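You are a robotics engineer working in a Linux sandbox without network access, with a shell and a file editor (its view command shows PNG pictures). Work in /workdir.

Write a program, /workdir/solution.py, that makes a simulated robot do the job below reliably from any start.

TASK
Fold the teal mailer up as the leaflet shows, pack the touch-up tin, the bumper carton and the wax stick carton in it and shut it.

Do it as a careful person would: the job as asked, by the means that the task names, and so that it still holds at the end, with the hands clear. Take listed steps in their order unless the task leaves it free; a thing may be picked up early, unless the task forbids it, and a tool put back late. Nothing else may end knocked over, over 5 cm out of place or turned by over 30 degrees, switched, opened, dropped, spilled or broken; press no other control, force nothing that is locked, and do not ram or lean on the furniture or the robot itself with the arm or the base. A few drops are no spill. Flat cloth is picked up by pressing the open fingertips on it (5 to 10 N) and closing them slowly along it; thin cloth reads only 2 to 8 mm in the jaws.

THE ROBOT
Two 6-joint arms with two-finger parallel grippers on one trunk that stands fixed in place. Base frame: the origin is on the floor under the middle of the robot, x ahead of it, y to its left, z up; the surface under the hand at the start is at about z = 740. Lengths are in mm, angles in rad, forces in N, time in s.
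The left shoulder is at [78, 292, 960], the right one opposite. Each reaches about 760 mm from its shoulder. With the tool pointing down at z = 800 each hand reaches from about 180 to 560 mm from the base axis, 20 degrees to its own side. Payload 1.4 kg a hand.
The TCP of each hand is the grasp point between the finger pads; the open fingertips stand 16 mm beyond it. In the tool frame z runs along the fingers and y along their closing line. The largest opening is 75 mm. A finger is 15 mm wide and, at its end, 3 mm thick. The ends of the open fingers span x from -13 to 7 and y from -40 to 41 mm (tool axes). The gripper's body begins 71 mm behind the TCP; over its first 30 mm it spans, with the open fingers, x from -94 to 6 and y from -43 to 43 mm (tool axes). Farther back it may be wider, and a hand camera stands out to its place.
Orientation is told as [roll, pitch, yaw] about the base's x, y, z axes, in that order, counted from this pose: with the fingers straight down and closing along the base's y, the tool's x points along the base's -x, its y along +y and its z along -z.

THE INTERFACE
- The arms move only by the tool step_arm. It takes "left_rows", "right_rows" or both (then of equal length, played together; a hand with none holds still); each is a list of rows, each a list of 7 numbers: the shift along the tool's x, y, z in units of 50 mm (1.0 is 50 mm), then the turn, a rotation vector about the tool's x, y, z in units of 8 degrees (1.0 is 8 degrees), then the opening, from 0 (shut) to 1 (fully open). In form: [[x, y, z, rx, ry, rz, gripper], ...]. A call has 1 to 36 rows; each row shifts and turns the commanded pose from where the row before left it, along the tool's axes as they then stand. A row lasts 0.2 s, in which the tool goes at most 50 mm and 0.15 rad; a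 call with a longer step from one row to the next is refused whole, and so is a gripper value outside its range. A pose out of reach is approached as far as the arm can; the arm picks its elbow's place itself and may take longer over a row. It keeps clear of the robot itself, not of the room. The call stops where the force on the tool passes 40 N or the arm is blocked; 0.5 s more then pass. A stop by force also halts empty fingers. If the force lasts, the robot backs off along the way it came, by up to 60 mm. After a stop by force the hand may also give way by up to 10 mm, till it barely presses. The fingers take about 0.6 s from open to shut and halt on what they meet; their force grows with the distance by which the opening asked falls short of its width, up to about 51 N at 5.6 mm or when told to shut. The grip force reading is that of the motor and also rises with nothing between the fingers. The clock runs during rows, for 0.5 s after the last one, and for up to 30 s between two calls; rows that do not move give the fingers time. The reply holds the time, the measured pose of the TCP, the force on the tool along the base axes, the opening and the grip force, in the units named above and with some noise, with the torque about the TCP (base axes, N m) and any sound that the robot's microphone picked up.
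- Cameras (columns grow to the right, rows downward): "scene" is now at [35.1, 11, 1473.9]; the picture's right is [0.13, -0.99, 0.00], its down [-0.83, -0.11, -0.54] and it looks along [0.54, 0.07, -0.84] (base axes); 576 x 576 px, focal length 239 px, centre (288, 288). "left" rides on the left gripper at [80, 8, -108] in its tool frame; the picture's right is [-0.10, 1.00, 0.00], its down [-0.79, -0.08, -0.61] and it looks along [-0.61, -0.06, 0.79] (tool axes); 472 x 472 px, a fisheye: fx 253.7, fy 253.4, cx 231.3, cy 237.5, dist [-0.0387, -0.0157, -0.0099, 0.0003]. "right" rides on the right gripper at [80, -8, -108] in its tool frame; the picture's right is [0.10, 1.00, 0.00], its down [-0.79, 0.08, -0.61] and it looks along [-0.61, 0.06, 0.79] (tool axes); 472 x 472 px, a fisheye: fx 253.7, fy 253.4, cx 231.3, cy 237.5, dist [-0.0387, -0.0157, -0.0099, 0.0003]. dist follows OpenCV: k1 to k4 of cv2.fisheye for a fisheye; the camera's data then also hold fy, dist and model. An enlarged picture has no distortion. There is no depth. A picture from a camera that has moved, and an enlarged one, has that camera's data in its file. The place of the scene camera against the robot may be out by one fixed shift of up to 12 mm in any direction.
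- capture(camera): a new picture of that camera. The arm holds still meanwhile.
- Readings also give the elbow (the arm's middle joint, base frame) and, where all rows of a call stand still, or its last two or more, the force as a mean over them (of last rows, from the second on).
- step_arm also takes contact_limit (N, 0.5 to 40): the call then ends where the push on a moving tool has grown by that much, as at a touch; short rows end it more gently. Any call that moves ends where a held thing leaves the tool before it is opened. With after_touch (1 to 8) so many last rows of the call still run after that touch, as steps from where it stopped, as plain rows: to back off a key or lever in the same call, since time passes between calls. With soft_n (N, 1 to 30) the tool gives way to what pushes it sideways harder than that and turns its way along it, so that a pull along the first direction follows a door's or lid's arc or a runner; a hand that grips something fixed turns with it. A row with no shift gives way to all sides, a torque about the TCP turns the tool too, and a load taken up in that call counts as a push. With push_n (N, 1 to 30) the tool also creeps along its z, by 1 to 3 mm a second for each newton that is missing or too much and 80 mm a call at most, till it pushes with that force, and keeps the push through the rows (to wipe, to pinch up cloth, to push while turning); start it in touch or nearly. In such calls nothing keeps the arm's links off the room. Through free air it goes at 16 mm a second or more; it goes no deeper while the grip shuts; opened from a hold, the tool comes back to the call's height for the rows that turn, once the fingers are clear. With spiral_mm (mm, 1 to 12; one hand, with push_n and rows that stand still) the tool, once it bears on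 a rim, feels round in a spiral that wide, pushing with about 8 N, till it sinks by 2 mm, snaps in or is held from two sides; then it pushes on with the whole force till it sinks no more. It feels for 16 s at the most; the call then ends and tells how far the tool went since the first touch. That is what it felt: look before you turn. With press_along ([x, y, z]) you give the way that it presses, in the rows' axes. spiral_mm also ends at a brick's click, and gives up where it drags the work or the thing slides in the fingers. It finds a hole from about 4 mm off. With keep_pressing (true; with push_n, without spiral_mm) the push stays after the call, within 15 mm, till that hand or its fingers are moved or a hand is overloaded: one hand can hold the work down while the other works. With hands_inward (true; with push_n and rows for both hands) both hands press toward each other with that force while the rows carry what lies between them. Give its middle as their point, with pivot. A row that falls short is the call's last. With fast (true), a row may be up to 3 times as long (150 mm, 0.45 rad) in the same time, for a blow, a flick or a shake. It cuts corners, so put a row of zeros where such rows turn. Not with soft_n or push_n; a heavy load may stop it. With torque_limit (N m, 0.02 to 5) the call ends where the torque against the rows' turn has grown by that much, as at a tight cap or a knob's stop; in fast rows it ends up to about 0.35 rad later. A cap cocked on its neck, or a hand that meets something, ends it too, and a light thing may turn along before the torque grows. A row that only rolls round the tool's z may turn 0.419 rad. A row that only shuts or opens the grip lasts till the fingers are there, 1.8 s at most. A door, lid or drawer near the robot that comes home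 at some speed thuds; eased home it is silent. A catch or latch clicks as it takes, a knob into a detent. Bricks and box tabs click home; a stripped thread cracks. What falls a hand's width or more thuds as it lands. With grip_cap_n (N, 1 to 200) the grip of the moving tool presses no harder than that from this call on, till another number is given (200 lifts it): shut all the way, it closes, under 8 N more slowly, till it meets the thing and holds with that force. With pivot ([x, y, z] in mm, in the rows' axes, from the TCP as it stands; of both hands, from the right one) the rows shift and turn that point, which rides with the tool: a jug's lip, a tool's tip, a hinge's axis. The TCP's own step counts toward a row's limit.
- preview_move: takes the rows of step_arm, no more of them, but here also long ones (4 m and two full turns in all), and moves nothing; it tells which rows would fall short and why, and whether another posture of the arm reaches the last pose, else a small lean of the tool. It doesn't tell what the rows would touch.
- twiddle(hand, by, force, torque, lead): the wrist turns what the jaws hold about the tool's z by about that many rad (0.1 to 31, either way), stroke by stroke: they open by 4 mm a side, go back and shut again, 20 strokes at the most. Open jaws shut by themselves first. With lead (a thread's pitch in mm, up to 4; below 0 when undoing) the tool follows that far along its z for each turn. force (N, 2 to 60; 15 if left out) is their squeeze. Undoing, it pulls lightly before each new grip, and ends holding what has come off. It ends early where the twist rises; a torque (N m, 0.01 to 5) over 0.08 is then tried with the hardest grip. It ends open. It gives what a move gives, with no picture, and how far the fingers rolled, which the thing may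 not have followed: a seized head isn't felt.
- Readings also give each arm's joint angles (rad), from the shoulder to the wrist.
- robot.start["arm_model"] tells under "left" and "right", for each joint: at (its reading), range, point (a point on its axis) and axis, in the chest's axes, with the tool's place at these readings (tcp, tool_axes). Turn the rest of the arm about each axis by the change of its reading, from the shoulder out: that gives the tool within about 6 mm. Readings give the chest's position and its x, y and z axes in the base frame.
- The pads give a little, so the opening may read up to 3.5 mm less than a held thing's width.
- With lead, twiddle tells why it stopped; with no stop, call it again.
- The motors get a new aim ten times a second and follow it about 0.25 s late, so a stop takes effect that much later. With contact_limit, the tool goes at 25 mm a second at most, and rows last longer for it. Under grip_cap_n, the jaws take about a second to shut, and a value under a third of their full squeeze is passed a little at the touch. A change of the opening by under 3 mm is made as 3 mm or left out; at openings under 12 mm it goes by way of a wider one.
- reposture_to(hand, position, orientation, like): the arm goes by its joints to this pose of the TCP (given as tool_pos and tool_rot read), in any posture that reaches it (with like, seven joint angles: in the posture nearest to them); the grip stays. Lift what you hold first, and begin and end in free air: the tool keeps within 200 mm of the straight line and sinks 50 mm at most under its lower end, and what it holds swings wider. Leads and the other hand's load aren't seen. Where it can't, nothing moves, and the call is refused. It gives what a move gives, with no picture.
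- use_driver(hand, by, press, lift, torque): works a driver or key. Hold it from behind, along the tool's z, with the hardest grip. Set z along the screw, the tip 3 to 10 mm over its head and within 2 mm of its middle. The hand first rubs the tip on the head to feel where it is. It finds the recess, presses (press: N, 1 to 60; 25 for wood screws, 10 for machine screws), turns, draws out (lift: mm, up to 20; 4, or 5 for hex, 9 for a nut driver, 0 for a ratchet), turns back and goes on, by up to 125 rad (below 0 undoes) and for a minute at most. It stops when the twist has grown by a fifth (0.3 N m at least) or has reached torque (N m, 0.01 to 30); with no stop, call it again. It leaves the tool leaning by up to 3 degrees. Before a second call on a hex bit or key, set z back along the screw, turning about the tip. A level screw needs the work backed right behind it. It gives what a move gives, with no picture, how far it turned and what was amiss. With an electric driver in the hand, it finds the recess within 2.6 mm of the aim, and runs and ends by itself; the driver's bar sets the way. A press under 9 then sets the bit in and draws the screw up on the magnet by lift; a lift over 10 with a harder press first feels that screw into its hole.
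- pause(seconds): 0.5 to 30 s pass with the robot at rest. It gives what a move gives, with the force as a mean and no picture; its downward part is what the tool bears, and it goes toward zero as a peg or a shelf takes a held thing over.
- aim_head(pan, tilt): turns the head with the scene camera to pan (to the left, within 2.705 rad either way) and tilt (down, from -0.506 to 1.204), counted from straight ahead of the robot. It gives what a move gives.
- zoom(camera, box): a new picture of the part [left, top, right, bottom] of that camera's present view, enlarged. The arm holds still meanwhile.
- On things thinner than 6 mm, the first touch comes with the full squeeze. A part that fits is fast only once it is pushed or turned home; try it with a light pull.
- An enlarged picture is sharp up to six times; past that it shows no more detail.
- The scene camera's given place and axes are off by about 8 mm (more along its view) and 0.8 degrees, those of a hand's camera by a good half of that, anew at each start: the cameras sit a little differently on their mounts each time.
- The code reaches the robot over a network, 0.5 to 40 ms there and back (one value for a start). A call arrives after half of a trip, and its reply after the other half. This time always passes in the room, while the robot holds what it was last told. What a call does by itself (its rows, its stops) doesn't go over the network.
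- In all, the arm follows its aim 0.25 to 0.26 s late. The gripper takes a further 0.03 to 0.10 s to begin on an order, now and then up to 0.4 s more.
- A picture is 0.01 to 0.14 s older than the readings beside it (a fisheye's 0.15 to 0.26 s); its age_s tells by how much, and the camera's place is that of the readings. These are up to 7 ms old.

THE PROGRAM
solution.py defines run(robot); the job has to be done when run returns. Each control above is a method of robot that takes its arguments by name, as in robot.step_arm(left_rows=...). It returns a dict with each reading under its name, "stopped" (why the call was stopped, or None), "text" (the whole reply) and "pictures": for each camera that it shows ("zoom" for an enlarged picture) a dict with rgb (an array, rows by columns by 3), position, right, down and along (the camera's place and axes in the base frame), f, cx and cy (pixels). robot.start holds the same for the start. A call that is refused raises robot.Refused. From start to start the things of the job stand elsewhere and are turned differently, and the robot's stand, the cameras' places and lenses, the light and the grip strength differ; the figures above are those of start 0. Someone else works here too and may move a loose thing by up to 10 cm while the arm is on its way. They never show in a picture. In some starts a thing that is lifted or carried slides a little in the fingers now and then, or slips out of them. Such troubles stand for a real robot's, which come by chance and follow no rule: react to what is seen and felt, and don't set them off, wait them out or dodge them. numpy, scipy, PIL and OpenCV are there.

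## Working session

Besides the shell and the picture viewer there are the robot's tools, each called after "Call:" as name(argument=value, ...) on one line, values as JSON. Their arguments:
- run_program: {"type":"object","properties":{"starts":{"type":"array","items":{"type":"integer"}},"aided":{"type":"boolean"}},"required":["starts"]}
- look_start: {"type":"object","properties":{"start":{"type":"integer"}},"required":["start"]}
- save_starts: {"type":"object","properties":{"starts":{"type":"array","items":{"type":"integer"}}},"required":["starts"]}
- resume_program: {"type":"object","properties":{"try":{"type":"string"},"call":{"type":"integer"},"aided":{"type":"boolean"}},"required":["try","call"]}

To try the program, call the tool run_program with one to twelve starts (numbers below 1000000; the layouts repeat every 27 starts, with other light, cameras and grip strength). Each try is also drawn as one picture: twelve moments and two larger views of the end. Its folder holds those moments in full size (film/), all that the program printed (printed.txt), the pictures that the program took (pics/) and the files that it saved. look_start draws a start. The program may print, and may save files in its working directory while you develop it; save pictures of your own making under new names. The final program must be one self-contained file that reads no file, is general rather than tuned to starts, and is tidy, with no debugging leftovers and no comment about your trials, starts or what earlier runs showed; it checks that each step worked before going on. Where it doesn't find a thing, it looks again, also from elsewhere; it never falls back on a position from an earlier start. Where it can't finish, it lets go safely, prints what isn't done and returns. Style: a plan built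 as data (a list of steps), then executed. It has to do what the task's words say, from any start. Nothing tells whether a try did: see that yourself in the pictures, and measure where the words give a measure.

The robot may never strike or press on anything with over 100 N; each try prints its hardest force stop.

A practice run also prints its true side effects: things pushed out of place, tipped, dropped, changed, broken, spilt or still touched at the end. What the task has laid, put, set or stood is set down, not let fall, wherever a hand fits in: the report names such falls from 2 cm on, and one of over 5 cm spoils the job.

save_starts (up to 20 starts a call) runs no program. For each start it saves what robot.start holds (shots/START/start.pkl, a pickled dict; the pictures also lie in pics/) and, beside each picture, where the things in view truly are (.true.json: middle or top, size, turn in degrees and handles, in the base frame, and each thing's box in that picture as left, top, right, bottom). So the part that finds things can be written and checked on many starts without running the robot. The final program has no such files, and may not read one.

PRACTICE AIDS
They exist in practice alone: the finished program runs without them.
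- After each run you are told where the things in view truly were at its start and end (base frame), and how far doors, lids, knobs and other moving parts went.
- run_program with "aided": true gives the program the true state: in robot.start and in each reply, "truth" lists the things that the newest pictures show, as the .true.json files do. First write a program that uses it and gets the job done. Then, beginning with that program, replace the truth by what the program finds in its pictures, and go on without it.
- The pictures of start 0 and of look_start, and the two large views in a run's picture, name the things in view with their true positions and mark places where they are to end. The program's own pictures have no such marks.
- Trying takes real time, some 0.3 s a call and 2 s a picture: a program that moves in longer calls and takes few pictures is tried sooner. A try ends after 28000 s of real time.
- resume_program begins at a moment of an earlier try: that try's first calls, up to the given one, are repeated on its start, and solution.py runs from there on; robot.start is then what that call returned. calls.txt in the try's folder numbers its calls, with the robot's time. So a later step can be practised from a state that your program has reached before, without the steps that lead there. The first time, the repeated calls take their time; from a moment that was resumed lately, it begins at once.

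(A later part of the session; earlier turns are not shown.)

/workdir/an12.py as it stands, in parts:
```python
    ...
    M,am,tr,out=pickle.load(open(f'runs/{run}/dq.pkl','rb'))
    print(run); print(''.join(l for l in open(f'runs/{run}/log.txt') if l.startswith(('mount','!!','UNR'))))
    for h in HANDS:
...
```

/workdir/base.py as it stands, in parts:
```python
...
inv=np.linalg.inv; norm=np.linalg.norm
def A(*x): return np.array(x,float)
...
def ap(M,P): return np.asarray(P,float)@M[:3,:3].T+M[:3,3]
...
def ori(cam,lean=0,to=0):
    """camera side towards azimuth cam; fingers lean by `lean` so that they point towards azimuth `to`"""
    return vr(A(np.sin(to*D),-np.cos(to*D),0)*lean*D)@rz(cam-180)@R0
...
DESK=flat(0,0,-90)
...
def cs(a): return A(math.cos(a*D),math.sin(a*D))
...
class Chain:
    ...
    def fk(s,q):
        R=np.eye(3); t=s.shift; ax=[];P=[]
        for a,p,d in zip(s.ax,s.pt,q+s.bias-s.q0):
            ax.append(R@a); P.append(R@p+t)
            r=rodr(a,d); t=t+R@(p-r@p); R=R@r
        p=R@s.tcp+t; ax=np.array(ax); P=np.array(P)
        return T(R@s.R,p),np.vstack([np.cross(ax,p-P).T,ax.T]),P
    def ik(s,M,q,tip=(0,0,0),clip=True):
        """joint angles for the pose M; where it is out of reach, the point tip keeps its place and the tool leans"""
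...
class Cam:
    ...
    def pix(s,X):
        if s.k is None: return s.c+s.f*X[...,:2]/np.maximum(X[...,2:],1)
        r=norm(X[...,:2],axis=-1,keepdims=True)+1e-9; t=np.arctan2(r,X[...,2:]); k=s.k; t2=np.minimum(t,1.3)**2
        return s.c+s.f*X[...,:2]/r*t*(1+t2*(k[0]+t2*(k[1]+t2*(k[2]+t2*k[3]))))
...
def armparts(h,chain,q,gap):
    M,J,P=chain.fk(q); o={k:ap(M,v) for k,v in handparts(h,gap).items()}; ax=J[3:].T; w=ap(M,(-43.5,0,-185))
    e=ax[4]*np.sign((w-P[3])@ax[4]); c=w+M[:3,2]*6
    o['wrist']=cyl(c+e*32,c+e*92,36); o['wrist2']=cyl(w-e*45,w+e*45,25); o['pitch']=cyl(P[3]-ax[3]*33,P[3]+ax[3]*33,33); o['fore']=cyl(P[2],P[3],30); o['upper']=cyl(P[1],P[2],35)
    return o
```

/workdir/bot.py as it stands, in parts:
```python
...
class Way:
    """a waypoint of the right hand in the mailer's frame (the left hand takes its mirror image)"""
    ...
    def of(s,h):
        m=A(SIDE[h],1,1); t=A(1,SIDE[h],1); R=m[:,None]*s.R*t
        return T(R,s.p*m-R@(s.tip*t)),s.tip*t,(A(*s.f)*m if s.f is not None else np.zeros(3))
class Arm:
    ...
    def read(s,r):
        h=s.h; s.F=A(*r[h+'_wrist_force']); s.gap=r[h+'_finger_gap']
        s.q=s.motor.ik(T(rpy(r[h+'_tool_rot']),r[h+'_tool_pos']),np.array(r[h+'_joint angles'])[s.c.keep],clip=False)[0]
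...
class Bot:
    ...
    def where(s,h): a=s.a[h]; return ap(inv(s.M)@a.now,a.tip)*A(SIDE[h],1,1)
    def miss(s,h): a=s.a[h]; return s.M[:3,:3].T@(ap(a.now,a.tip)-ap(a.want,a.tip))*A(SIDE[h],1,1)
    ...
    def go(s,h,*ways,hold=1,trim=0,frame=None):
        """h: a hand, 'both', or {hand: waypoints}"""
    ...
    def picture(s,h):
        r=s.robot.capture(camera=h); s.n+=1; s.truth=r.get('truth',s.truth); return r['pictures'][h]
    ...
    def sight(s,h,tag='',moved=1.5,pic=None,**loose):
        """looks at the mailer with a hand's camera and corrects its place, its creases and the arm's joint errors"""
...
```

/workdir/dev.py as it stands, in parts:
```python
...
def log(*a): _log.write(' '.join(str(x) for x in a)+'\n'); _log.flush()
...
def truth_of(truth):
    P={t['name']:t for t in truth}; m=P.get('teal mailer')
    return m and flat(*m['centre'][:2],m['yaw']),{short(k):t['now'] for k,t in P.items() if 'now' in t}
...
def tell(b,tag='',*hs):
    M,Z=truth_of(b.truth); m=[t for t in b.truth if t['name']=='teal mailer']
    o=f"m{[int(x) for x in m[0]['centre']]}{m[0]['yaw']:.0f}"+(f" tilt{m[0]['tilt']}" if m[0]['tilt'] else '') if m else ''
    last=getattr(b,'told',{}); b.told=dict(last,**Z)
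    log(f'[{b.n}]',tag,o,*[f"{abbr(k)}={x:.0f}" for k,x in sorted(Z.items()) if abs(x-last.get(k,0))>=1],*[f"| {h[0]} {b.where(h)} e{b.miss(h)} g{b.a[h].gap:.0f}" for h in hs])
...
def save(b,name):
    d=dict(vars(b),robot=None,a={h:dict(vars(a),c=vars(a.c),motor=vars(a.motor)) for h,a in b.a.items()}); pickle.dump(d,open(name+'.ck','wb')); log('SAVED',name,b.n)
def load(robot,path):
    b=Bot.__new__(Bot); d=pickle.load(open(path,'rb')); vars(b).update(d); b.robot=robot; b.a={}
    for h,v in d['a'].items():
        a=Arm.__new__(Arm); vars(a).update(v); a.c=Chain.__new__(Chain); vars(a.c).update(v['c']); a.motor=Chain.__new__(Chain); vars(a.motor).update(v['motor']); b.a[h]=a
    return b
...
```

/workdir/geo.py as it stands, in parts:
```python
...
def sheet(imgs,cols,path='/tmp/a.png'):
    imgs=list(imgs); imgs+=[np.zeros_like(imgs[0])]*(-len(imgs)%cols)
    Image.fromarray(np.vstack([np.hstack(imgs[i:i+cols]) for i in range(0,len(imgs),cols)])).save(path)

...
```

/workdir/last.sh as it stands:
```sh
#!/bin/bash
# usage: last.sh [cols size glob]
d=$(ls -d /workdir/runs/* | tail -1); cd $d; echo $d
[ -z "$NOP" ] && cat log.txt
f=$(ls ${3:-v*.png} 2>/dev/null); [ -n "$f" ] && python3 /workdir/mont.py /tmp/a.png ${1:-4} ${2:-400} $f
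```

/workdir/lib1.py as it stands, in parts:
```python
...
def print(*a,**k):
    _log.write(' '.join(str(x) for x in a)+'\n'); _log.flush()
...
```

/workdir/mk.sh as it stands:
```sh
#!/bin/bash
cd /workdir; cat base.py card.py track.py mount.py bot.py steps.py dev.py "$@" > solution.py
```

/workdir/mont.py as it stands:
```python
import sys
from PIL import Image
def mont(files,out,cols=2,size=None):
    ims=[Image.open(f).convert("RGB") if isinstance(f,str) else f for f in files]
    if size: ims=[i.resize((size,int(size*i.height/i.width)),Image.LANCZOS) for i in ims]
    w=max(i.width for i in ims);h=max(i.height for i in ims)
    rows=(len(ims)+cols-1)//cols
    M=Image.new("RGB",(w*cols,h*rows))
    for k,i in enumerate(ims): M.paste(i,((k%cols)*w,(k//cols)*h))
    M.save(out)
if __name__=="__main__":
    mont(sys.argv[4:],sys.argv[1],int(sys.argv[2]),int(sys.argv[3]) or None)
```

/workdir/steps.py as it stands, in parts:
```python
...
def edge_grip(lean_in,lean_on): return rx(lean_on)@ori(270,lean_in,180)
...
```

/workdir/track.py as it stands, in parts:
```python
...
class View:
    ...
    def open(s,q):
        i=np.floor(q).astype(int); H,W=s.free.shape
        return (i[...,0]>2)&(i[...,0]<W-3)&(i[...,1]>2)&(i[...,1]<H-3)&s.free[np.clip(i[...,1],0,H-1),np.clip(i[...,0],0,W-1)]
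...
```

View /tmp/a.png

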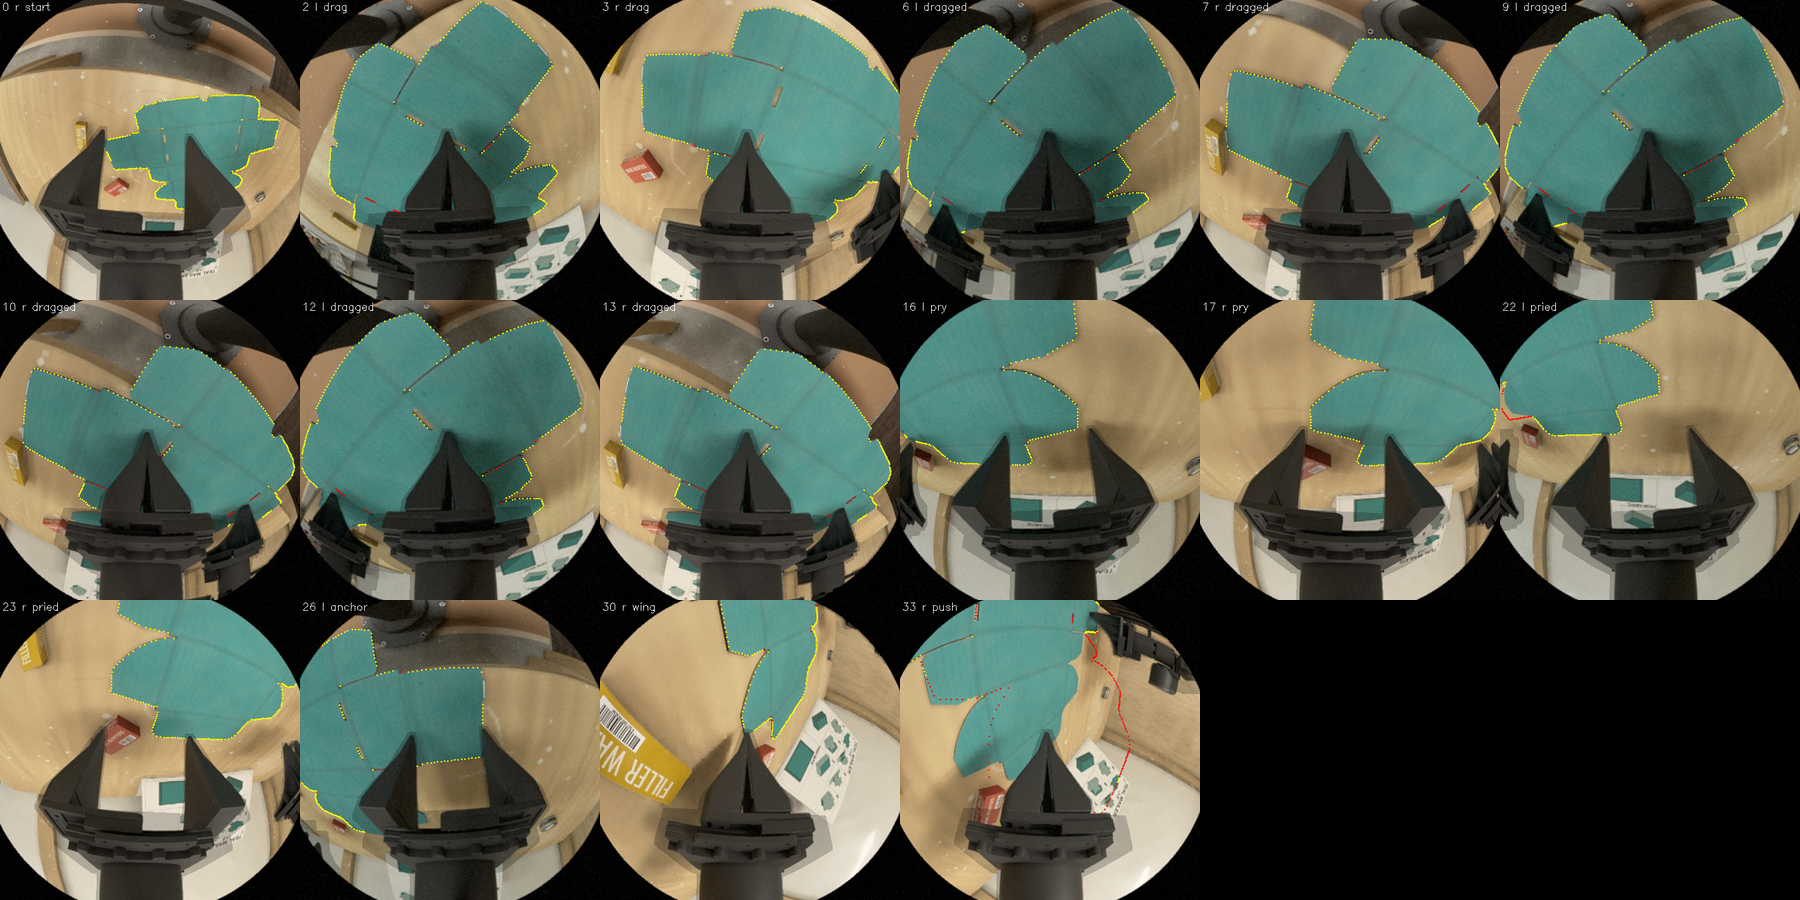

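```bash
cd /workdir; cat e9.py; for d in runs/019_start0 runs/020_start0 runs/021_start0; do echo $d; cut -c1-260 $d/log.txt | head -14; done; cat runs/025_start0/calls.txt | sed -n 12,22p | cut -c1-150
```

```text
def run(robot):
    b=load(robot,'/workdir/runs/013_start0/c1.ck'); M=b.M
    S={'left':-1,'right':1}
    b.go(right=[(M@at((150,-60,100),ori(290)),0)])
    for name,lean,F in (('inner',6,8),('outer',18,8),('edge',3,8)):
        M=b.mailer(); Rm=M[:3,:3]; RR={}; tip={}; g=1 if name=='inner' else 0
        for h,s in S.items():
            to=90+90*s
            RR[h]=ori(to if name=='edge' else 270,lean,to)
            tip[h]={'inner':A(0,-37.5*s,16),'outer':A(0,3*s,16),'edge':A(3,0,16)}[name]; b.a[h].tip=tip[h]
        P=lambda h,u,z: M@at((S[h]*u,0,z),RR[h],tip[h])
        b.go(**{h:(P(h,258,35),g) for h in HANDS},hold=2)
        for h in HANDS: b.sight(h,M)
        b.go(**{h:[P(h,256,10),P(h,256,-3)] for h in HANDS},step=6); b.press(left=(0,0,-2),right=(0,0,-2))
        for h in HANDS: b.show(h,'down',M,tip[h])
        b.go(**{h:(P(h,247,-3),None,Rm@A(-S[h]*F,0,-1)) for h in HANDS},step=2,hold=2); b.ang(name)
        for h in HANDS: b.show(h,'in',M,tip[h])
        for h in HANDS: b.tipview(h,tip[h],30)
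        for z in (6,20,40):
            b.go(**{h:(P(h,247-z*z/200,z),None,Rm@A(-S[h]*F,0,0)) for h in HANDS},step=4,hold=0); b.ang(z)
            for h in HANDS: b.show(h,z,M,tip[h])
        b.go(**{h:(P(h,265,45),None,A(0,0,0)) for h in HANDS},step=8); z=b.ang('rel')
        if max(z.values())>5: break
runs/019_start0
sight left 125 0.12 [ 0.2  2.6 -0.9] [ 1.4  0.8 -2.5]
sight right 155 0.14 [ 2.3 -1.4 -2.5] [-1.2 -0.6  2.6]
[23] down l tip [-258.1   -1.6   -1. ] e [-2.1 -1.7  1.5] w [0.5 0.2 0. ] F [0.7 0.8 8.4] gap 75.0
[23] down r tip [257.2  -0.2  -3.2] e [ 1.2 -0.2 -0.4] w [-0.2  0.2 -0.1] F [0.1 1.8 8.2] gap 75.0
[24] inner m[354, 8, 742] -85 t0 
[24] in l tip [-244.7   -2.7   -0.9] e [ 2.3 -2.3  2.6] w [-0.8  0.5  0.4] F [-10.8  -5.    4.1] gap 75.0
[24] in r tip [240.3  -0.2  -2.9] e [-6.5  0.1  1.1] w [ 1.2  0.3 -0.1] F [ 7.9 -5.8  3.1] gap 75.0
[27] 6 m[355, 8, 742] -85 t0 low=2 row=3
[27] 6 l tip [-244.2   -1.8    6.9] e [ 2.6 -1.4  1.5] w [-0.8  0.1  0.4] F [-8.9 -0.8 -3.4] gap 75.0
[27] 6 r tip [239.9   2.6   5.5] e [-6.7  2.9  0.5] w [ 1.3 -0.3 -0.1] F [ 6.4  2.2 -2.6] gap 75.0
[28] 20 m[357, 7, 741] -85 t0 liw=7 low=3 lwt=7 riw=6 row=3 rwt=6
[28] 20 l tip [-240.7    0.9   23.2] e [4.1 1.1 3.9] w [-0.9 -0.2  0. ] F [-8.1 -1.4 -3.2] gap 75.0
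[28] 20 r tip [238.7   2.8  18.8] e [-6.1  3.1 -0.2] w [ 1.4 -0.4 -0.1] F [ 6.5 -1.2 -2.5] gap 75.0
[29] 40 m[357, 7, 741] -85 t0 liw=14 low=4 lwt=14 riw=13 row=4 rwt=14
runs/020_start0
{'stopped': None, 'text': "right hand would fall short: row 2, 3, 4 (row 2: the arm would meet the robot's body; short by 78.0 mm and 0.0 rad; no clear posture reaches the last pose from here)", 'right hand would fall short': "row 2, 3, 4 (row 2: the arm would
{'stopped': None, 'text': 'right hand would fall short: row 2 (row 2: the arm would meet the other arm; short by 251.0 mm and 0.0 rad; no clear posture reaches the last pose from here; it does with the tool turned by [0.524, 0.0, 0.0] rad about the base axes)'
1.369940996170044
runs/021_start0
12 15.8 s capture
13 16.0 s capture
14 17.9 s step_arm
15 21.3 s step_arm
16 21.3 s capture
17 21.5 s capture
18 23.9 s step_arm
19 25.6 s step_arm
20 30.2 s step_arm
21 31.7 s step_arm
22 31.8 s capture
```

```bash
cd /workdir; cat >> dev.py <<'E'
def tipview(b,h,half=35,P=None):
    a=b.a[h]; c=Cam(b.r.get('pictures',{}).get(h) or b.picture(h)); X=ap(inv(a.mount),a.tip) if P is None else ap(inv(a.now@a.mount)@b.M,P); u,v=c.pix(X); w=c.f[0]*half/norm(X); b.n+=1
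    r=b.robot.zoom(camera=h,box=[float(x) for x in(u-w,v-w,u+w,v+w)]); b.truth=r.get('truth',b.truth); im=(255*(r['pictures']['zoom']['rgb']/255)**.7).astype(np.uint8)
    cv2.putText(im,f'{b.n} {h[0]}',(3,24),0,.8,(255,255,255),2); Image.fromarray(im).save(f'v{b.n:03d}.png')
E
cat > e14.py <<'E'
def main(robot):
    b=load(robot,'/workdir/runs/025_start0/c1.ck')
    R=edge_grip(7,22); tip=(3,-37.5,16); hinge=92.4; end=152.5; r=end-hinge; v=190
    def W(u,z,f=None,**k): return Way((u,v,z),R,1,f,tip,**k)
    def dbg(t):
        for h in HANDS: tipview(b,h,30)
        tell(b,t,*HANDS); log('   F',*[b.a[h].F for h in HANDS])
    b.go('both',W(end+8,90),W(end+8,22),hold=2)
    for h in HANDS: b.sight(h,'pry')
    b.go('both',W(end+6,8,step=7),W(end+6,-2,(0,0,-2),step=3),hold=2); dbg('down')
    b.go('both',W(end,-2,(-8,0,-1),step=1.5),hold=2); dbg('in')
    def on(a): c,s=cs(a); k=8; return W(hinge+r*c,r*s,(-k*c,0,-k*s*.6),step=3)
    for a in(4,10,20,35): b.go('both',on(a),hold=2); dbg(a)
E
./mk.sh e14.py
```

```text
(no output)
```

Call:
resume_program(try="025_start0", call=14, aided=true)

```text
start 0: the program ran to its end; ended at 35 s after 33 calls; force stops 0; side effects: none; picture: runs/026_start0/film.png
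truly, at the start (base frame, mm): teal mailer middle [440.0, 57.0, 741.0], turned -71.0 degrees; touch-up tin middle [645.0, 437.0, 751.0], turned 155.0 degrees; teal mailer inside top [444.0, 58.0, 743.0], turned -71.0 degrees; bumper carton middle [640.0, -152.0, 750.0], turned 142.0 degrees; wax stick carton middle [466.0, -243.0, 749.0], turned 179.0 degrees; teal mailer right front ear middle [397.0, -91.0, 741.0], turned to -0.0 degrees (shut 90.0, open 0.0); teal mailer front wall middle [355.0, 26.0, 741.0], turned to 0.0 degrees (shut 90.0, open 0.0); teal mailer left front ear middle [314.0, 145.0, 741.0], turned to -0.0 degrees (shut 90.0, open 0.0); teal mailer right outer wall middle [486.0, -74.0, 741.0], turned to -0.0 degrees (shut 90.0, open 0.0); teal mailer right wall top middle [498.0, -109.0, 741.0], turned to 0.0 degrees (shut 90.0, open 0.0); teal mailer left wall top middle [382.0, 222.0, 741.0], turned to 0.0 degrees (shut 90.0, open 0.0); teal mailer left outer wall middle [394.0, 187.0, 741.0], turned to -0.0 degrees (shut 90.0, open 0.0); teal mailer left inner wall middle [369.0, 258.0, 741.0], turned to 0.0 degrees (shut 90.0, open 0.0); teal mailer right inner wall middle [511.0, -144.0, 741.0], turned to 0.0 degrees (shut 90.0, open 0.0); teal mailer left back ear middle [483.0, 204.0, 741.0], turned to 0.0 degrees (shut 90.0, open 0.0); teal mailer right back ear middle [566.0, -32.0, 741.0], turned to 0.0 degrees (shut 90.0, open 0.0)
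truly, at the end (base frame, mm): teal mailer middle [348.0, -7.0, 742.0], turned -89.0 degrees; touch-up tin middle [645.0, 437.0, 751.0], turned 155.0 degrees; teal mailer inside top [352.0, -7.0, 743.0], turned -89.0 degrees; bumper carton middle [640.0, -152.0, 750.0], turned 142.0 degrees; wax stick carton middle [465.0, -249.0, 749.0], turned -172.0 degrees; teal mailer left lid wing middle [527.0, 113.0, 742.0], turned to 1.3 degrees (shut 90.0, open 0.0); teal mailer lid middle [529.0, -5.0, 742.0], turned to 0.0 degrees (shut 90.0, open 0.0); teal mailer right lid wing middle [530.0, -122.0, 742.0], turned to -0.0 degrees (shut 90.0, open 0.0); teal mailer tuck flap middle [615.0, -4.0, 741.0], turned to 0.0 degrees (shut 90.0, open 0.0); teal mailer left back ear middle [437.0, 119.0, 742.0], turned to 0.0 degrees (shut 90.0, open 0.0); teal mailer back wall middle [440.0, -6.0, 742.0], turned to -0.0 degrees (shut 90.0, open 0.0); teal mailer right back ear middle [439.0, -131.0, 742.0], turned to 0.0 degrees (shut 90.0, open 0.0); teal mailer left outer wall middle [347.0, 131.0, 742.0], turned to 0.0 degrees (shut 90.0, open 0.0); teal mailer right outer wall middle [350.0, -145.0, 742.0], turned to 0.0 degrees (shut 90.0, open 0.0); teal mailer left wall top middle [346.0, 169.0, 742.0], turned to 0.1 degrees (shut 90.0, open 0.0); teal mailer right wall top middle [350.0, -183.0, 742.0], turned to 0.3 degrees (shut 90.0, open 0.0)
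truly, parts that move: teal mailer right front ear turns from 90 (shut) to 0 (open) degrees: -0 at the start, -0 to 0.1 on the way, 0.1 at the end; teal mailer front wall turns from 90 (shut) to 0 (open) degrees: 0 at the start, 0 to 0.1 on the way, 0.1 at the end; teal mailer left front ear turns from 90 (shut) to 0 (open) degrees: -0 at the start, -0 to -0 on the way, 0 at the end; teal mailer right outer wall turns from 90 (shut) to 0 (open) degrees: -0 at the start, -0 to -0 on the way, 0 at the end; teal mailer right wall top turns from 90 (shut) to 0 (open) degrees: 0 at the start, 0 to 0.3 on the way, 0.3 at the end; teal mailer left wall top turns from 90 (shut) to 0 (open) degrees: 0 at the start, 0 to 0.1 on the way, 0.1 at the end; teal mailer left outer wall turns from 90 (shut) to 0 (open) degrees: -0 at the start, -0 to -0 on the way, 0 at the end; teal mailer left inner wall turns from 90 (shut) to 0 (open) degrees: 0 at the start, 0 to 0 on the way, 0 at the end
```

```bash
cd /workdir; ./last.sh 4 330
```

```text
/workdir/runs/026_start0
[16] see l pry 112 0.99 [-1.6 -3.4 -0.3]
[17] see r pry 137 0.99 [-6.9 -0.3  0.6]
[22] down m[355, 2, 742]-87 | l [160.  187.3   1. ] e[ 1.5 -2.7  3. ] g74 | r [160.7 183.8  -0.3] e[ 2.2 -6.2  1.7] g75
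   F [ 2.5 -0.4  8.3] [-7.6 -1.   6.8]
[27] in m[355, 1, 742]-88 | l [144.4 186.8   2. ] e[-8.1 -3.2  4. ] g75 | r [148.3 184.3   0.9] e[-4.2 -5.7  2.9] g75
   F [-6.4  9.5  3.2] [ -7.2 -10.2   3.3]
[32] 4 m[355, 1, 742]-88 | l [144.3 187.3   3.8] e[-8.  -2.7 -0.4] g75 | r [148.3 185.7   4.1] e[-4.  -4.3 -0.1] g75
   F [-0.5  8.  -2.5] [ 1.4 -7.9 -3.3]
[37] 10 m[354, 1, 742]-88 | l [144.7 186.4   5.2] e[-6.9 -3.6 -5.3] g75 | r [148.1 185.8   4.6] e[-3.4 -4.2 -5.8] g75
   F [ 1.2  7.4 -3.8] [ 4.1 -6.4 -2.7]
[42] 20 m[348, -7, 742]-89 | l [102.  178.2  17.2] e[-46.8 -11.8  -3.3] g75 | r [ 99.1 179.1  17.2] e[-49.8 -10.9  -3.4] g75
   F [ 0.   0.5 -2.8] [-0.2  0.  -2.7]
[47] 35 m[348, -7, 742]-89 | l [ 99.8 179.   24. ] e[-41.8 -11.  -10.5] g75 | r [ 96.2 180.3  25.8] e[-45.4  -9.7  -8.7] g75
   F [-0.8  1.  -3.6] [-1.6 -1.1 -3.3]
```

View /tmp/a.png

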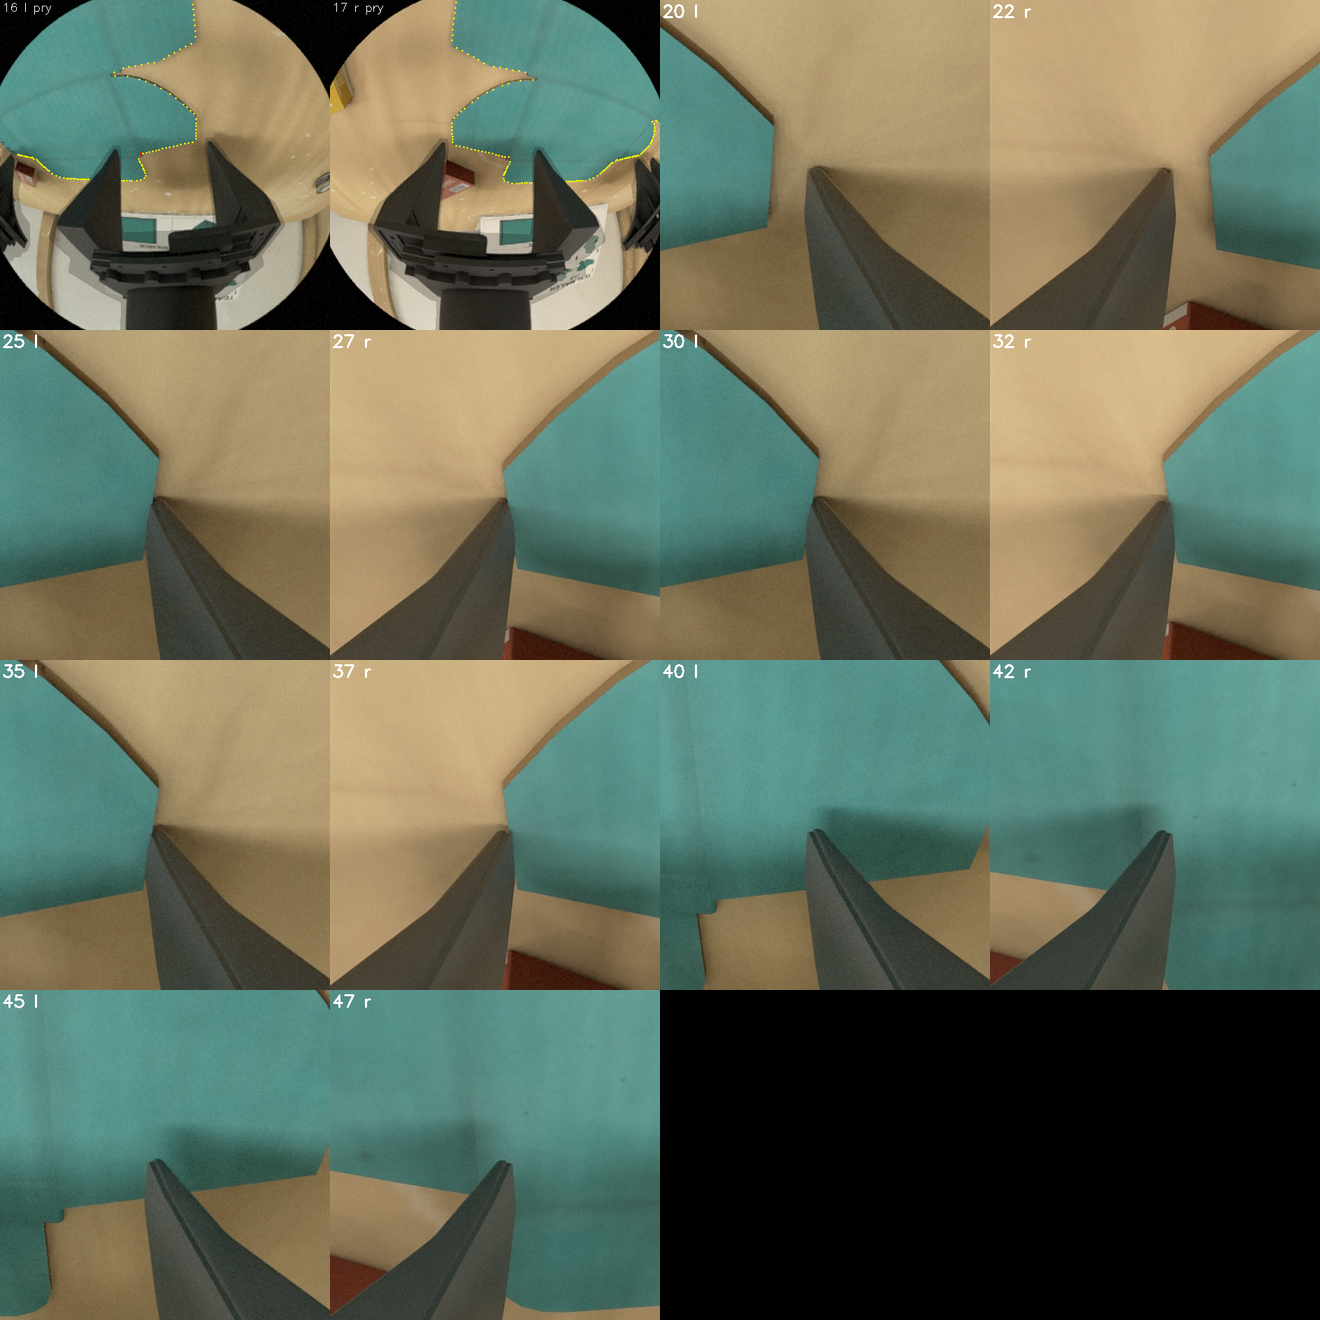

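```bash
cd /workdir; cat > e14.py <<'E'
def main(robot):
    b=load(robot,'/workdir/runs/025_start0/c1.ck'); hinge=92.4; end=152.5; r=end-hinge; v=192
    for lin,lon,k in((7,22,8),(0,22,8),(18,22,8),(7,22,13),(-8,22,8),(7,35,8)):
        R=edge_grip(lin,lon); tip=(3,-37.5,16)
        def W(u,z,f=None,**k): return Way((u,v,z),R,1,f,tip,**k)
        b.go('both',W(end+8,22),hold=2)
        for h in HANDS: b.sight(h,'pry',moved=6,left_wing=5,right_wing=5)
        b.go('both',W(end+6,8,step=7),W(end+6,-2,(0,0,-2),step=3),hold=2); z0=[b.where(h)[2] for h in HANDS]
        b.go('both',W(end,-2,(-k,0,-1),step=1.5),hold=2); log('VARIANT',lin,lon,k,A(*z0))
        def on(a): c,s=cs(a); return W(hinge+r*c,r*s,(-k*c,0,-k*s*.6),step=3)
        for a in(-2,4,8,11,14,17,20,24,28,33,40):
            if a>0: b.go('both',on(a),hold=0)
            b.picture('left'); Z=truth_of(b.truth)[1]; log('  ',a,Z.get('left wing'),Z.get('right wing'),*[b.where(h) for h in HANDS],*[b.a[h].F for h in HANDS])
            if sum(b.miss(h)[0] for h in HANDS)<-45: break
        else: break
        b.go('both',W(end,30))
E
./mk.sh e14.py
```

```text
(no output)
```

Call:
resume_program(try="025_start0", call=14, aided=true)

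```text
start 0: the program ran to its end; ended at 62 s after 66 calls; force stops 0; side effects: kit box right dust is still touched; kit box left dust is still touched; picture: runs/027_start0/film.png
truly, at the start (base frame, mm): teal mailer middle [440.0, 57.0, 741.0], turned -71.0 degrees; touch-up tin middle [645.0, 437.0, 751.0], turned 155.0 degrees; teal mailer inside top [444.0, 58.0, 743.0], turned -71.0 degrees; bumper carton middle [640.0, -152.0, 750.0], turned 142.0 degrees; wax stick carton middle [466.0, -243.0, 749.0], turned 179.0 degrees; teal mailer right front ear middle [397.0, -91.0, 741.0], turned to -0.0 degrees (shut 90.0, open 0.0); teal mailer front wall middle [355.0, 26.0, 741.0], turned to 0.0 degrees (shut 90.0, open 0.0); teal mailer left front ear middle [314.0, 145.0, 741.0], turned to -0.0 degrees (shut 90.0, open 0.0); teal mailer right outer wall middle [486.0, -74.0, 741.0], turned to -0.0 degrees (shut 90.0, open 0.0); teal mailer right wall top middle [498.0, -109.0, 741.0], turned to 0.0 degrees (shut 90.0, open 0.0); teal mailer left wall top middle [382.0, 222.0, 741.0], turned to 0.0 degrees (shut 90.0, open 0.0); teal mailer left outer wall middle [394.0, 187.0, 741.0], turned to -0.0 degrees (shut 90.0, open 0.0); teal mailer left inner wall middle [369.0, 258.0, 741.0], turned to 0.0 degrees (shut 90.0, open 0.0); teal mailer right inner wall middle [511.0, -144.0, 741.0], turned to 0.0 degrees (shut 90.0, open 0.0); teal mailer left back ear middle [483.0, 204.0, 741.0], turned to 0.0 degrees (shut 90.0, open 0.0); teal mailer right back ear middle [566.0, -32.0, 741.0], turned to 0.0 degrees (shut 90.0, open 0.0)
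truly, at the end (base frame, mm): teal mailer middle [330.0, -14.0, 742.0], turned -92.0 degrees; touch-up tin middle [645.0, 437.0, 751.0], turned 155.0 degrees; teal mailer inside top [334.0, -14.0, 743.0], turned -92.0 degrees; bumper carton middle [640.0, -152.0, 750.0], turned 142.0 degrees; wax stick carton middle [465.0, -249.0, 749.0], turned -172.0 degrees; teal mailer left lid wing middle [514.0, 97.0, 749.0], turned to 17.0 degrees (shut 90.0, open 0.0); teal mailer right lid wing middle [507.0, -135.0, 750.0], turned to 18.8 degrees (shut 90.0, open 0.0); teal mailer right back ear middle [416.0, -142.0, 742.0], turned to 0.0 degrees (shut 90.0, open 0.0); teal mailer left back ear middle [423.0, 109.0, 742.0], turned to 0.0 degrees (shut 90.0, open 0.0); teal mailer lid middle [511.0, -19.0, 741.0], turned to 0.0 degrees (shut 90.0, open 0.0); teal mailer tuck flap middle [596.0, -21.0, 742.0], turned to 0.0 degrees (shut 90.0, open 0.0); teal mailer back wall middle [421.0, -17.0, 742.0], turned to -0.1 degrees (shut 90.0, open 0.0); teal mailer right outer wall middle [326.0, -152.0, 742.0], turned to 0.0 degrees (shut 90.0, open 0.0); teal mailer left outer wall middle [334.0, 124.0, 742.0], turned to 0.0 degrees (shut 90.0, open 0.0); teal mailer right wall top middle [325.0, -190.0, 742.0], turned to 0.3 degrees (shut 90.0, open 0.0); teal mailer left wall top middle [335.0, 162.0, 742.0], turned to 0.1 degrees (shut 90.0, open 0.0)
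truly, parts that move: teal mailer right front ear turns from 90 (shut) to 0 (open) degrees: -0 at the start, -0 to 0.1 on the way, 0.1 at the end; teal mailer front wall turns from 90 (shut) to 0 (open) degrees: 0 at the start, 0 to 0.1 on the way, 0.1 at the end; teal mailer left front ear turns from 90 (shut) to 0 (open) degrees: -0 at the start, -0 to -0 on the way, 0 at the end; teal mailer right outer wall turns from 90 (shut) to 0 (open) degrees: -0 at the start, -0 to -0 on the way, 0 at the end; teal mailer right wall top turns from 90 (shut) to 0 (open) degrees: 0 at the start, 0 to 0.3 on the way, 0.3 at the end; teal mailer left wall top turns from 90 (shut) to 0 (open) degrees: 0 at the start, 0 to 0.1 on the way, 0.1 at the end; teal mailer left outer wall turns from 90 (shut) to 0 (open) degrees: -0 at the start, -0 to -0 on the way, 0 at the end; teal mailer left inner wall turns from 90 (shut) to 0 (open) degrees: 0 at the start, 0 to 0 on the way, 0 at the end
```

```bash
cd /workdir; ./last.sh 4 330
```

```text
/workdir/runs/027_start0
[16] see l pry 114 0.98 [-1.5 -3.7 -0.3]
[17] see r pry 138 0.99 [-7.4  2.7  0.5]
VARIANT 7 22 8 [ 1.  -0.1]
   -2 0.0 0.1 [148.5 189.4   1.8] [147.4 186.8   0.8] [-9.4 10.7  3.3] [-10.2 -11.3   3.2]
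   4 0.0 0.1 [148.4 190.    4.5] [147.1 188.    2.8] [-3.8  9.3 -2.9] [ 0.9 -8.3 -2.4]
   8 0.0 0.1 [148.5 189.4   4.9] [147.  188.    3.2] [ 0.8  7.6 -4. ] [ 0.5 -7.3 -3.1]
   11 0.0 0.1 [148.8 188.3   4.8] [147.  187.9   3.8] [ 1.1  7.6 -4.1] [ 4.  -6.1 -3.2]
   14 0.2 0.1 [148.8 187.5   4.9] [146.8 187.    4.9] [ 0.3  7.8 -3.6] [ 0.  -7.4 -3.7]
   17 1.2 0.0 [110.2 180.8  12.3] [104.5 181.3  12.5] [-0.3 -0.6 -2.7] [ 0.5  1.4 -3. ]
[33] see l pry 87 1.0 [20.7  3.5  0.2]
[34] see r pry 117 0.98 [-3.6  2.   0.4]
VARIANT 0 22 8 [3.  1.8]
   -2 1.4 0.2 [149.6 189.9   3.7] [147.4 188.7   2.5] [-9.1 12.7  3.8] [ -7.2 -10.8   4.6]
   4 3.8 0.3 [149.3 190.4   7.9] [147.3 189.4   4.3] [-3.6 10.2 -1.1] [-1.7 -8.9 -2. ]
   8 4.0 0.4 [149.3 190.5   8.4] [147.3 189.3   4.6] [ 1.1  9.3 -2.5] [ 0.7 -7.8 -2.2]
   11 5.3 0.6 [149.2 190.1   9.9] [147.6 189.3   5.2] [-2.2  8.8 -2.7] [ 2.5 -7.4 -2.7]
   14 5.8 0.6 [149.1 189.6  10.5] [147.3 187.4   5.1] [-0.1  7.4 -3.3] [-0.5 -8.3 -3.5]
   17 7.3 0.9 [149.2 188.1  12. ] [147.1 185.5   5.3] [ 0.4  8.6 -2. ] [-0.7 -8.4 -4.3]
   20 7.5 2.6 [149.  187.1  12.1] [147.2 183.7   7.4] [ 0.9  8.3 -3.2] [-0.3 -8.8 -3.6]
   24 7.5 4.5 [149.3 185.2  12.5] [146.6 183.    9.7] [-0.6  8.9 -3.9] [ 2.  -7.7 -3.7]
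   28 0.2 0.7 [ 99.4 182.1  19.2] [ 98.  187.2  21.4] [-0.3 -0.3 -3.6] [-1.3  0.  -3.6]
[56] see l pry 138 0.99 [ 0.   3.5 -0.8]
[57] see r pry 150 0.99 [-5.6  1.8 -0.3]
VARIANT 18 22 8 [ 0.6 -0.2]
   -2 0.1 0.6 [150.2 189.3   1.7] [147.4 190.    1.3] [-9.1 11.7  4.3] [ -8.  -10.5   4.3]
   4 0.7 2.3 [150.  190.1   4.3] [147.4 190.6   4.4] [-0.5  8.5 -2.7] [-3.3 -8.7 -3. ]
   8 0.8 2.4 [150.  189.9   4.7] [147.4 190.4   4.8] [-0.1  7.4 -3. ] [ 0.7 -7.3 -4.1]
   11 2.4 2.8 [149.9 188.2   6.1] [147.4 189.7   5.2] [ 0.1  8.5 -3.2] [ 2.7 -7.4 -4.3]
   14 2.5 4.9 [149.5 187.3   6.7] [147.5 189.8   7.3] [ 0.4  8.1 -3.9] [ 2.5 -7.2 -3.7]
   17 2.7 5.1 [149.1 184.6   6.6] [148.2 186.5   7.6] [-0.8  9.3 -4.2] [-0.9 -7.8 -3.6]
   20 5.4 6.0 [148.7 184.2   9.4] [148.2 185.7   8.6] [ 0.4  7.8 -4.1] [ 0.6 -8.  -4.9]
   24 7.0 8.9 [149.  182.   11.3] [147.6 183.8  11.6] [ 0.5  8.8 -4.8] [ 1.6 -7.5 -3.8]
   28 9.2 11.1 [148.7 181.8  13.6] [147.3 183.6  13.8] [ 0.8  7.7 -3.7] [-0.3 -7.5 -4.3]
   33 12.2 13.7 [148.1 180.2  16.4] [146.7 181.6  16.3] [ 0.3  8.4 -4. ] [ 0.5 -8.3 -4.5]
   40 16.9 18.8 [147.  179.   21.2] [145.3 181.   21.4] [-0.1  7.9 -3.3] [ 0.4 -7.6 -4.3]
```

```bash
cd /workdir; cat > e15.py <<'E'
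def main(robot):
    b=Bot(robot); out=[]; rng=np.random.RandomState(2); b.M=DESK
    for i in range(22):
        for _ in range(300):
            R=ori(270+rng.uniform(-50,50),rng.choice([0,20,40,55]),rng.uniform(70,200)); p=A(rng.uniform(150,260),rng.uniform(290,540),rng.uniform(80,140))
            a=b.a['right']; q,e=a.c.ik(DESK@Way(p,R,1).of('right')[0],a.qd)
            P=np.vstack(list(armparts('right',a.c,q,75).values())[:-1])
            if e<.5 and P[:,2].min()>800 and P[:,1].max()<-60 and (np.minimum(q-a.c.safe[0],a.c.safe[1]-q)>.15).all(): break
        for k in range(3):
            q0={h:b.a[h].qd.copy() for h in HANDS}; d=rng.randn(3); d*=25/norm(d)*(k>0)
            b.go('both',Way(p+d,R,1,step=25 if k==0 else 8),hold=1)
            for h in HANDS: a=b.a[h]; out.append((h,k,q0[h],a.qd.copy(),a.q.copy(),a.motor.ik(a.cmd,a.q,clip=False)[0],a.off.copy(),b.miss(h)))
    pickle.dump((robot.start['arm_model'],out),open('fr.pkl','wb'))
E
./mk.sh e15.py
```

```text
(no output)
```

Call:
run_program(starts=[0,13])

```text
start 0: the program ran to its end; ended at 124 s after 66 calls; force stops 0; side effects: none; picture: runs/028_start0/film.png
truly, at the start (base frame, mm): teal mailer middle [440.0, 57.0, 741.0], turned -71.0 degrees; touch-up tin middle [645.0, 437.0, 751.0], turned 155.0 degrees; teal mailer inside top [444.0, 58.0, 743.0], turned -71.0 degrees; bumper carton middle [640.0, -152.0, 750.0], turned 142.0 degrees; wax stick carton middle [466.0, -243.0, 749.0], turned 179.0 degrees; teal mailer right front ear middle [397.0, -91.0, 741.0], turned to -0.0 degrees (shut 90.0, open 0.0); teal mailer front wall middle [355.0, 26.0, 741.0], turned to 0.0 degrees (shut 90.0, open 0.0); teal mailer left front ear middle [314.0, 145.0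, 741.0], turned to -0.0 degrees (shut 90.0, open 0.0); teal mailer right outer wall middle [486.0, -74.0, 741.0], turned to -0.0 degrees (shut 90.0, open 0.0); teal mailer right wall top middle [498.0, -109.0, 741.0], turned to 0.0 degrees (shut 90.0, open 0.0); teal mailer left wall top middle [382.0, 222.0, 741.0], turned to 0.0 degrees (shut 90.0, open 0.0); teal mailer left outer wall middle [394.0, 187.0, 741.0], turned to -0.0 degrees (shut 90.0, open 0.0); teal mailer left inner wall middle [369.0, 258.0, 741.0], turned to 0.0 degrees (shut 90.0, open 0.0); teal mailer right inner wall middle [511.0, -144.0, 741.0], turned to 0.0 degrees (shut 90.0, open 0.0); teal mailer left back ear middle [483.0, 204.0, 741.0], turned to 0.0 degrees (shut 90.0, open 0.0); teal mailer right back ear middle [566.0, -32.0, 741.0], turned to 0.0 degrees (shut 90.0, open 0.0)
truly, at the end (base frame, mm): teal mailer middle [440.0, 57.0, 741.0], turned -71.0 degrees; touch-up tin middle [645.0, 437.0, 751.0], turned 155.0 degrees; teal mailer inside top [444.0, 58.0, 743.0], turned -71.0 degrees; bumper carton middle [640.0, -152.0, 750.0], turned 142.0 degrees; wax stick carton middle [466.0, -243.0, 749.0], turned 179.0 degrees; teal mailer left outer wall middle [394.0, 187.0, 741.0], turned to -0.0 degrees (shut 90.0, open 0.0); teal mailer left wall top middle [382.0, 222.0, 741.0], turned to 0.0 degrees (shut 90.0, open 0.0); teal mailer right front ear middle [397.0, -91.0, 741.0], turned to -0.0 degrees (shut 90.0, open 0.0); teal mailer left front ear middle [314.0, 145.0, 741.0], turned to -0.0 degrees (shut 90.0, open 0.0); teal mailer left inner wall middle [369.0, 258.0, 741.0], turned to 0.0 degrees (shut 90.0, open 0.0); teal mailer left back ear middle [483.0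, 204.0, 741.0], turned to 0.0 degrees (shut 90.0, open 0.0); teal mailer right wall top middle [498.0, -109.0, 741.0], turned to 0.0 degrees (shut 90.0, open 0.0); teal mailer right inner wall middle [511.0, -144.0, 741.0], turned to 0.0 degrees (shut 90.0, open 0.0); teal mailer right outer wall middle [486.0, -74.0, 741.0], turned to -0.0 degrees (shut 90.0, open 0.0); teal mailer front wall middle [355.0, 26.0, 741.0], turned to 0.0 degrees (shut 90.0, open 0.0); teal mailer back wall middle [526.0, 87.0, 741.0], turned to -0.0 degrees (shut 90.0, open 0.0)
truly, parts that move: teal mailer right front ear turns from 90 (shut) to 0 (open) degrees: -0 at the start, -0 to -0 on the way, -0 at the end; teal mailer front wall turns from 90 (shut) to 0 (open) degrees: 0 at the start, 0 to 0 on the way, 0 at the end; teal mailer left front ear turns from 90 (shut) to 0 (open) degrees: -0 at the start, -0 to -0 on the way, -0 at the end; teal mailer right outer wall turns from 90 (shut) to 0 (open) degrees: -0 at the start, -0 to -0 on the way, -0 at the end; teal mailer right wall top turns from 90 (shut) to 0 (open) degrees: 0 at the start, 0 to 0 on the way, 0 at the end; teal mailer left wall top turns from 90 (shut) to 0 (open) degrees: 0 at the start, 0 to 0 on the way, 0 at the end; teal mailer left outer wall turns from 90 (shut) to 0 (open) degrees: -0 at the start, -0 to -0 on the way, -0 at the end; teal mailer left inner wall turns from 90 (shut) to 0 (open) degrees: 0 at the start, 0 to 0 on the way, 0 at the end

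start 13: the program ran to its end; ended at 125 s after 66 calls; force stops 0; side effects: none; picture: runs/028_start13/film.png
truly, at the start (base frame, mm): teal mailer middle [371.0, 111.0, 741.0], turned -67.0 degrees; touch-up tin middle [508.0, 403.0, 751.0], turned 65.0 degrees; teal mailer inside top [375.0, 112.0, 743.0], turned -67.0 degrees; bumper carton middle [557.0, -189.0, 750.0], turned -136.0 degrees; wax stick carton middle [659.0, -190.0, 749.0], turned -174.0 degrees; teal mailer left outer wall middle [318.0, 238.0, 741.0], turned to -0.0 degrees (shut 90.0, open 0.0); teal mailer left wall top middle [303.0, 273.0, 741.0], turned to 0.0 degrees (shut 90.0, open 0.0); teal mailer left inner wall middle [288.0, 307.0, 741.0], turned to 0.0 degrees (shut 90.0, open 0.0); teal mailer left back ear middle [405.0, 261.0, 741.0], turned to 0.0 degrees (shut 90.0, open 0.0); teal mailer left front ear middle [240.0, 191.0, 741.0], turned to -0.0 degrees (shut 90.0, open 0.0); teal mailer back wall middle [455.0, 146.0, 741.0], turned to -0.0 degrees (shut 90.0, open 0.0); teal mailer front wall middle [287.0, 75.0, 741.0], turned to 0.0 degrees (shut 90.0, open 0.0); teal mailer left lid wing middle [492.0, 289.0, 741.0], turned to 0.0 degrees (shut 90.0, open 0.0); teal mailer lid middle [537.0, 181.0, 741.0], turned to -0.0 degrees (shut 90.0, open 0.0); teal mailer right outer wall middle [425.0, -17.0, 741.0], turned to -0.0 degrees (shut 90.0, open 0.0); teal mailer right back ear middle [502.0, 30.0, 741.0], turned to 0.0 degrees (shut 90.0, open 0.0)
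truly, at the end (base frame, mm): teal mailer middle [371.0, 111.0, 741.0], turned -67.0 degrees; touch-up tin middle [508.0, 403.0, 751.0], turned 65.0 degrees; teal mailer inside top [375.0, 112.0, 743.0], turned -67.0 degrees; bumper carton middle [557.0, -189.0, 750.0], turned -136.0 degrees; wax stick carton middle [659.0, -190.0, 749.0], turned -174.0 degrees; teal mailer back wall middle [455.0, 146.0, 741.0], turned to -0.0 degrees (shut 90.0, open 0.0); teal mailer left back ear middle [405.0, 261.0, 741.0], turned to 0.0 degrees (shut 90.0, open 0.0); teal mailer right inner wall middle [454.0, -86.0, 741.0], turned to 0.0 degrees (shut 90.0, open 0.0); teal mailer left outer wall middle [318.0, 238.0, 741.0], turned to -0.0 degrees (shut 90.0, open 0.0); teal mailer right wall top middle [439.0, -51.0, 741.0], turned to 0.0 degrees (shut 90.0, open 0.0); teal mailer front wall middle [287.0, 75.0, 741.0], turned to 0.0 degrees (shut 90.0, open 0.0); teal mailer right front ear middle [337.0, -39.0, 741.0], turned to -0.0 degrees (shut 90.0, open 0.0); teal mailer left wall top middle [303.0, 273.0, 741.0], turned to 0.0 degrees (shut 90.0, open 0.0); teal mailer lid middle [537.0, 181.0, 741.0], turned to -0.0 degrees (shut 90.0, open 0.0); teal mailer left front ear middle [240.0, 191.0, 741.0], turned to -0.0 degrees (shut 90.0, open 0.0); teal mailer right outer wall middle [425.0, -17.0, 741.0], turned to -0.0 degrees (shut 90.0, open 0.0)
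truly, parts that move: teal mailer left outer wall turns from 90 (shut) to 0 (open) degrees: -0 at the start, -0 to -0 on the way, -0 at the end; teal mailer left wall top turns from 90 (shut) to 0 (open) degrees: 0 at the start, 0 to 0 on the way, 0 at the end; teal mailer left inner wall turns from 90 (shut) to 0 (open) degrees: 0 at the start, 0 to 0 on the way, 0 at the end; teal mailer left back ear turns from 90 (shut) to 0 (open) degrees: 0 at the start, 0 to 0 on the way, 0 at the end; teal mailer left front ear turns from 90 (shut) to 0 (open) degrees: -0 at the start, -0 to -0 on the way, -0 at the end; teal mailer back wall turns from 90 (shut) to 0 (open) degrees: -0 at the start, -0 to -0 on the way, -0 at the end; teal mailer front wall turns from 90 (shut) to 0 (open) degrees: 0 at the start, 0 to 0 on the way, 0 at the end; teal mailer left lid wing turns from 90 (shut) to 0 (open) degrees: 0 at the start, 0 to 0 on the way, 0 at the end
```

```bash
cd /workdir; cat > an15.py <<'E'
from geo import *
import glob
rows=[]; row=[]
for run in sorted(glob.glob('runs/028*')):
    am,out=pickle.load(open(f'{run}/fr.pkl','rb')); print(run,open(f'{run}/log.txt').read()[:300])
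    for h in HANDS:
        c=Chain(am[h]); O=[o for o in out if o[0]==h]; q=np.array([o[4] for o in O]); lag=np.array([o[5]-o[4] for o in O])*1e3; dq=q-np.roll(q,1,0)
        print(h,'miss rms',np.sqrt(np.mean([o[7]**2 for o in O],0)),np.mean([o[7] for o in O],0))
        TQ=[]
        for x in q:
            W,J,P=c.fk(x); coms=[(ap(W,(-35,0,-110)),1,5),(P[3],.6,2),(P[2],.9,1)]
            TQ.append([sum(m*np.cross(p-P[i],A(0,0,-1))@J[3:,i] for p,m,l in coms if i<=l)*9.81e-3 for i in range(6)])
        TQ=np.array(TQ)
        for j in range(6):
            im=np.full((220,260,3),255,np.uint8); xs=TQ[:,j] if j else q[:,0]; lo,hi=xs.min()-1e-3,xs.max()+1e-3
            for y in range(-60,61,20): cv2.line(im,(0,110-int(y*1.7)),(260,110-int(y*1.7)),(200,)*3 if y else (0,0,0))
            for x,y,d,o in zip(xs,lag[:,j],dq[:,j],O): cv2.circle(im,(int((x-lo)/(hi-lo)*240+10),110-int(y*1.7)),2,(150,)*3 if abs(d)<.004 else (255,0,0) if d>0 else (0,0,255),-1 if o[1] else 1)
            cv2.putText(im,f'{run[-2:]} {h[0]} J{j+1} {lo:.1f}..{hi:.1f}',(3,12),0,.45,(0,0,0)); cv2.rectangle(im,(0,0),(259,219),(0,0,0)); rows.append(im)
sheet(rows,6)
E
python3 an15.py
```

```text
runs/028_start0 
left miss rms [1.1 1.5 2.4] [-0.1  0.5  0.8]
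right miss rms [0.9 1.5 2.1] [-0.1  0.8  0.2]
runs/028_start13 
left miss rms [0.9 1.7 2.6] [ 0.   0.3 -0. ]
right miss rms [1.  1.5 2.2] [-0.3  0.2  0.4]
```

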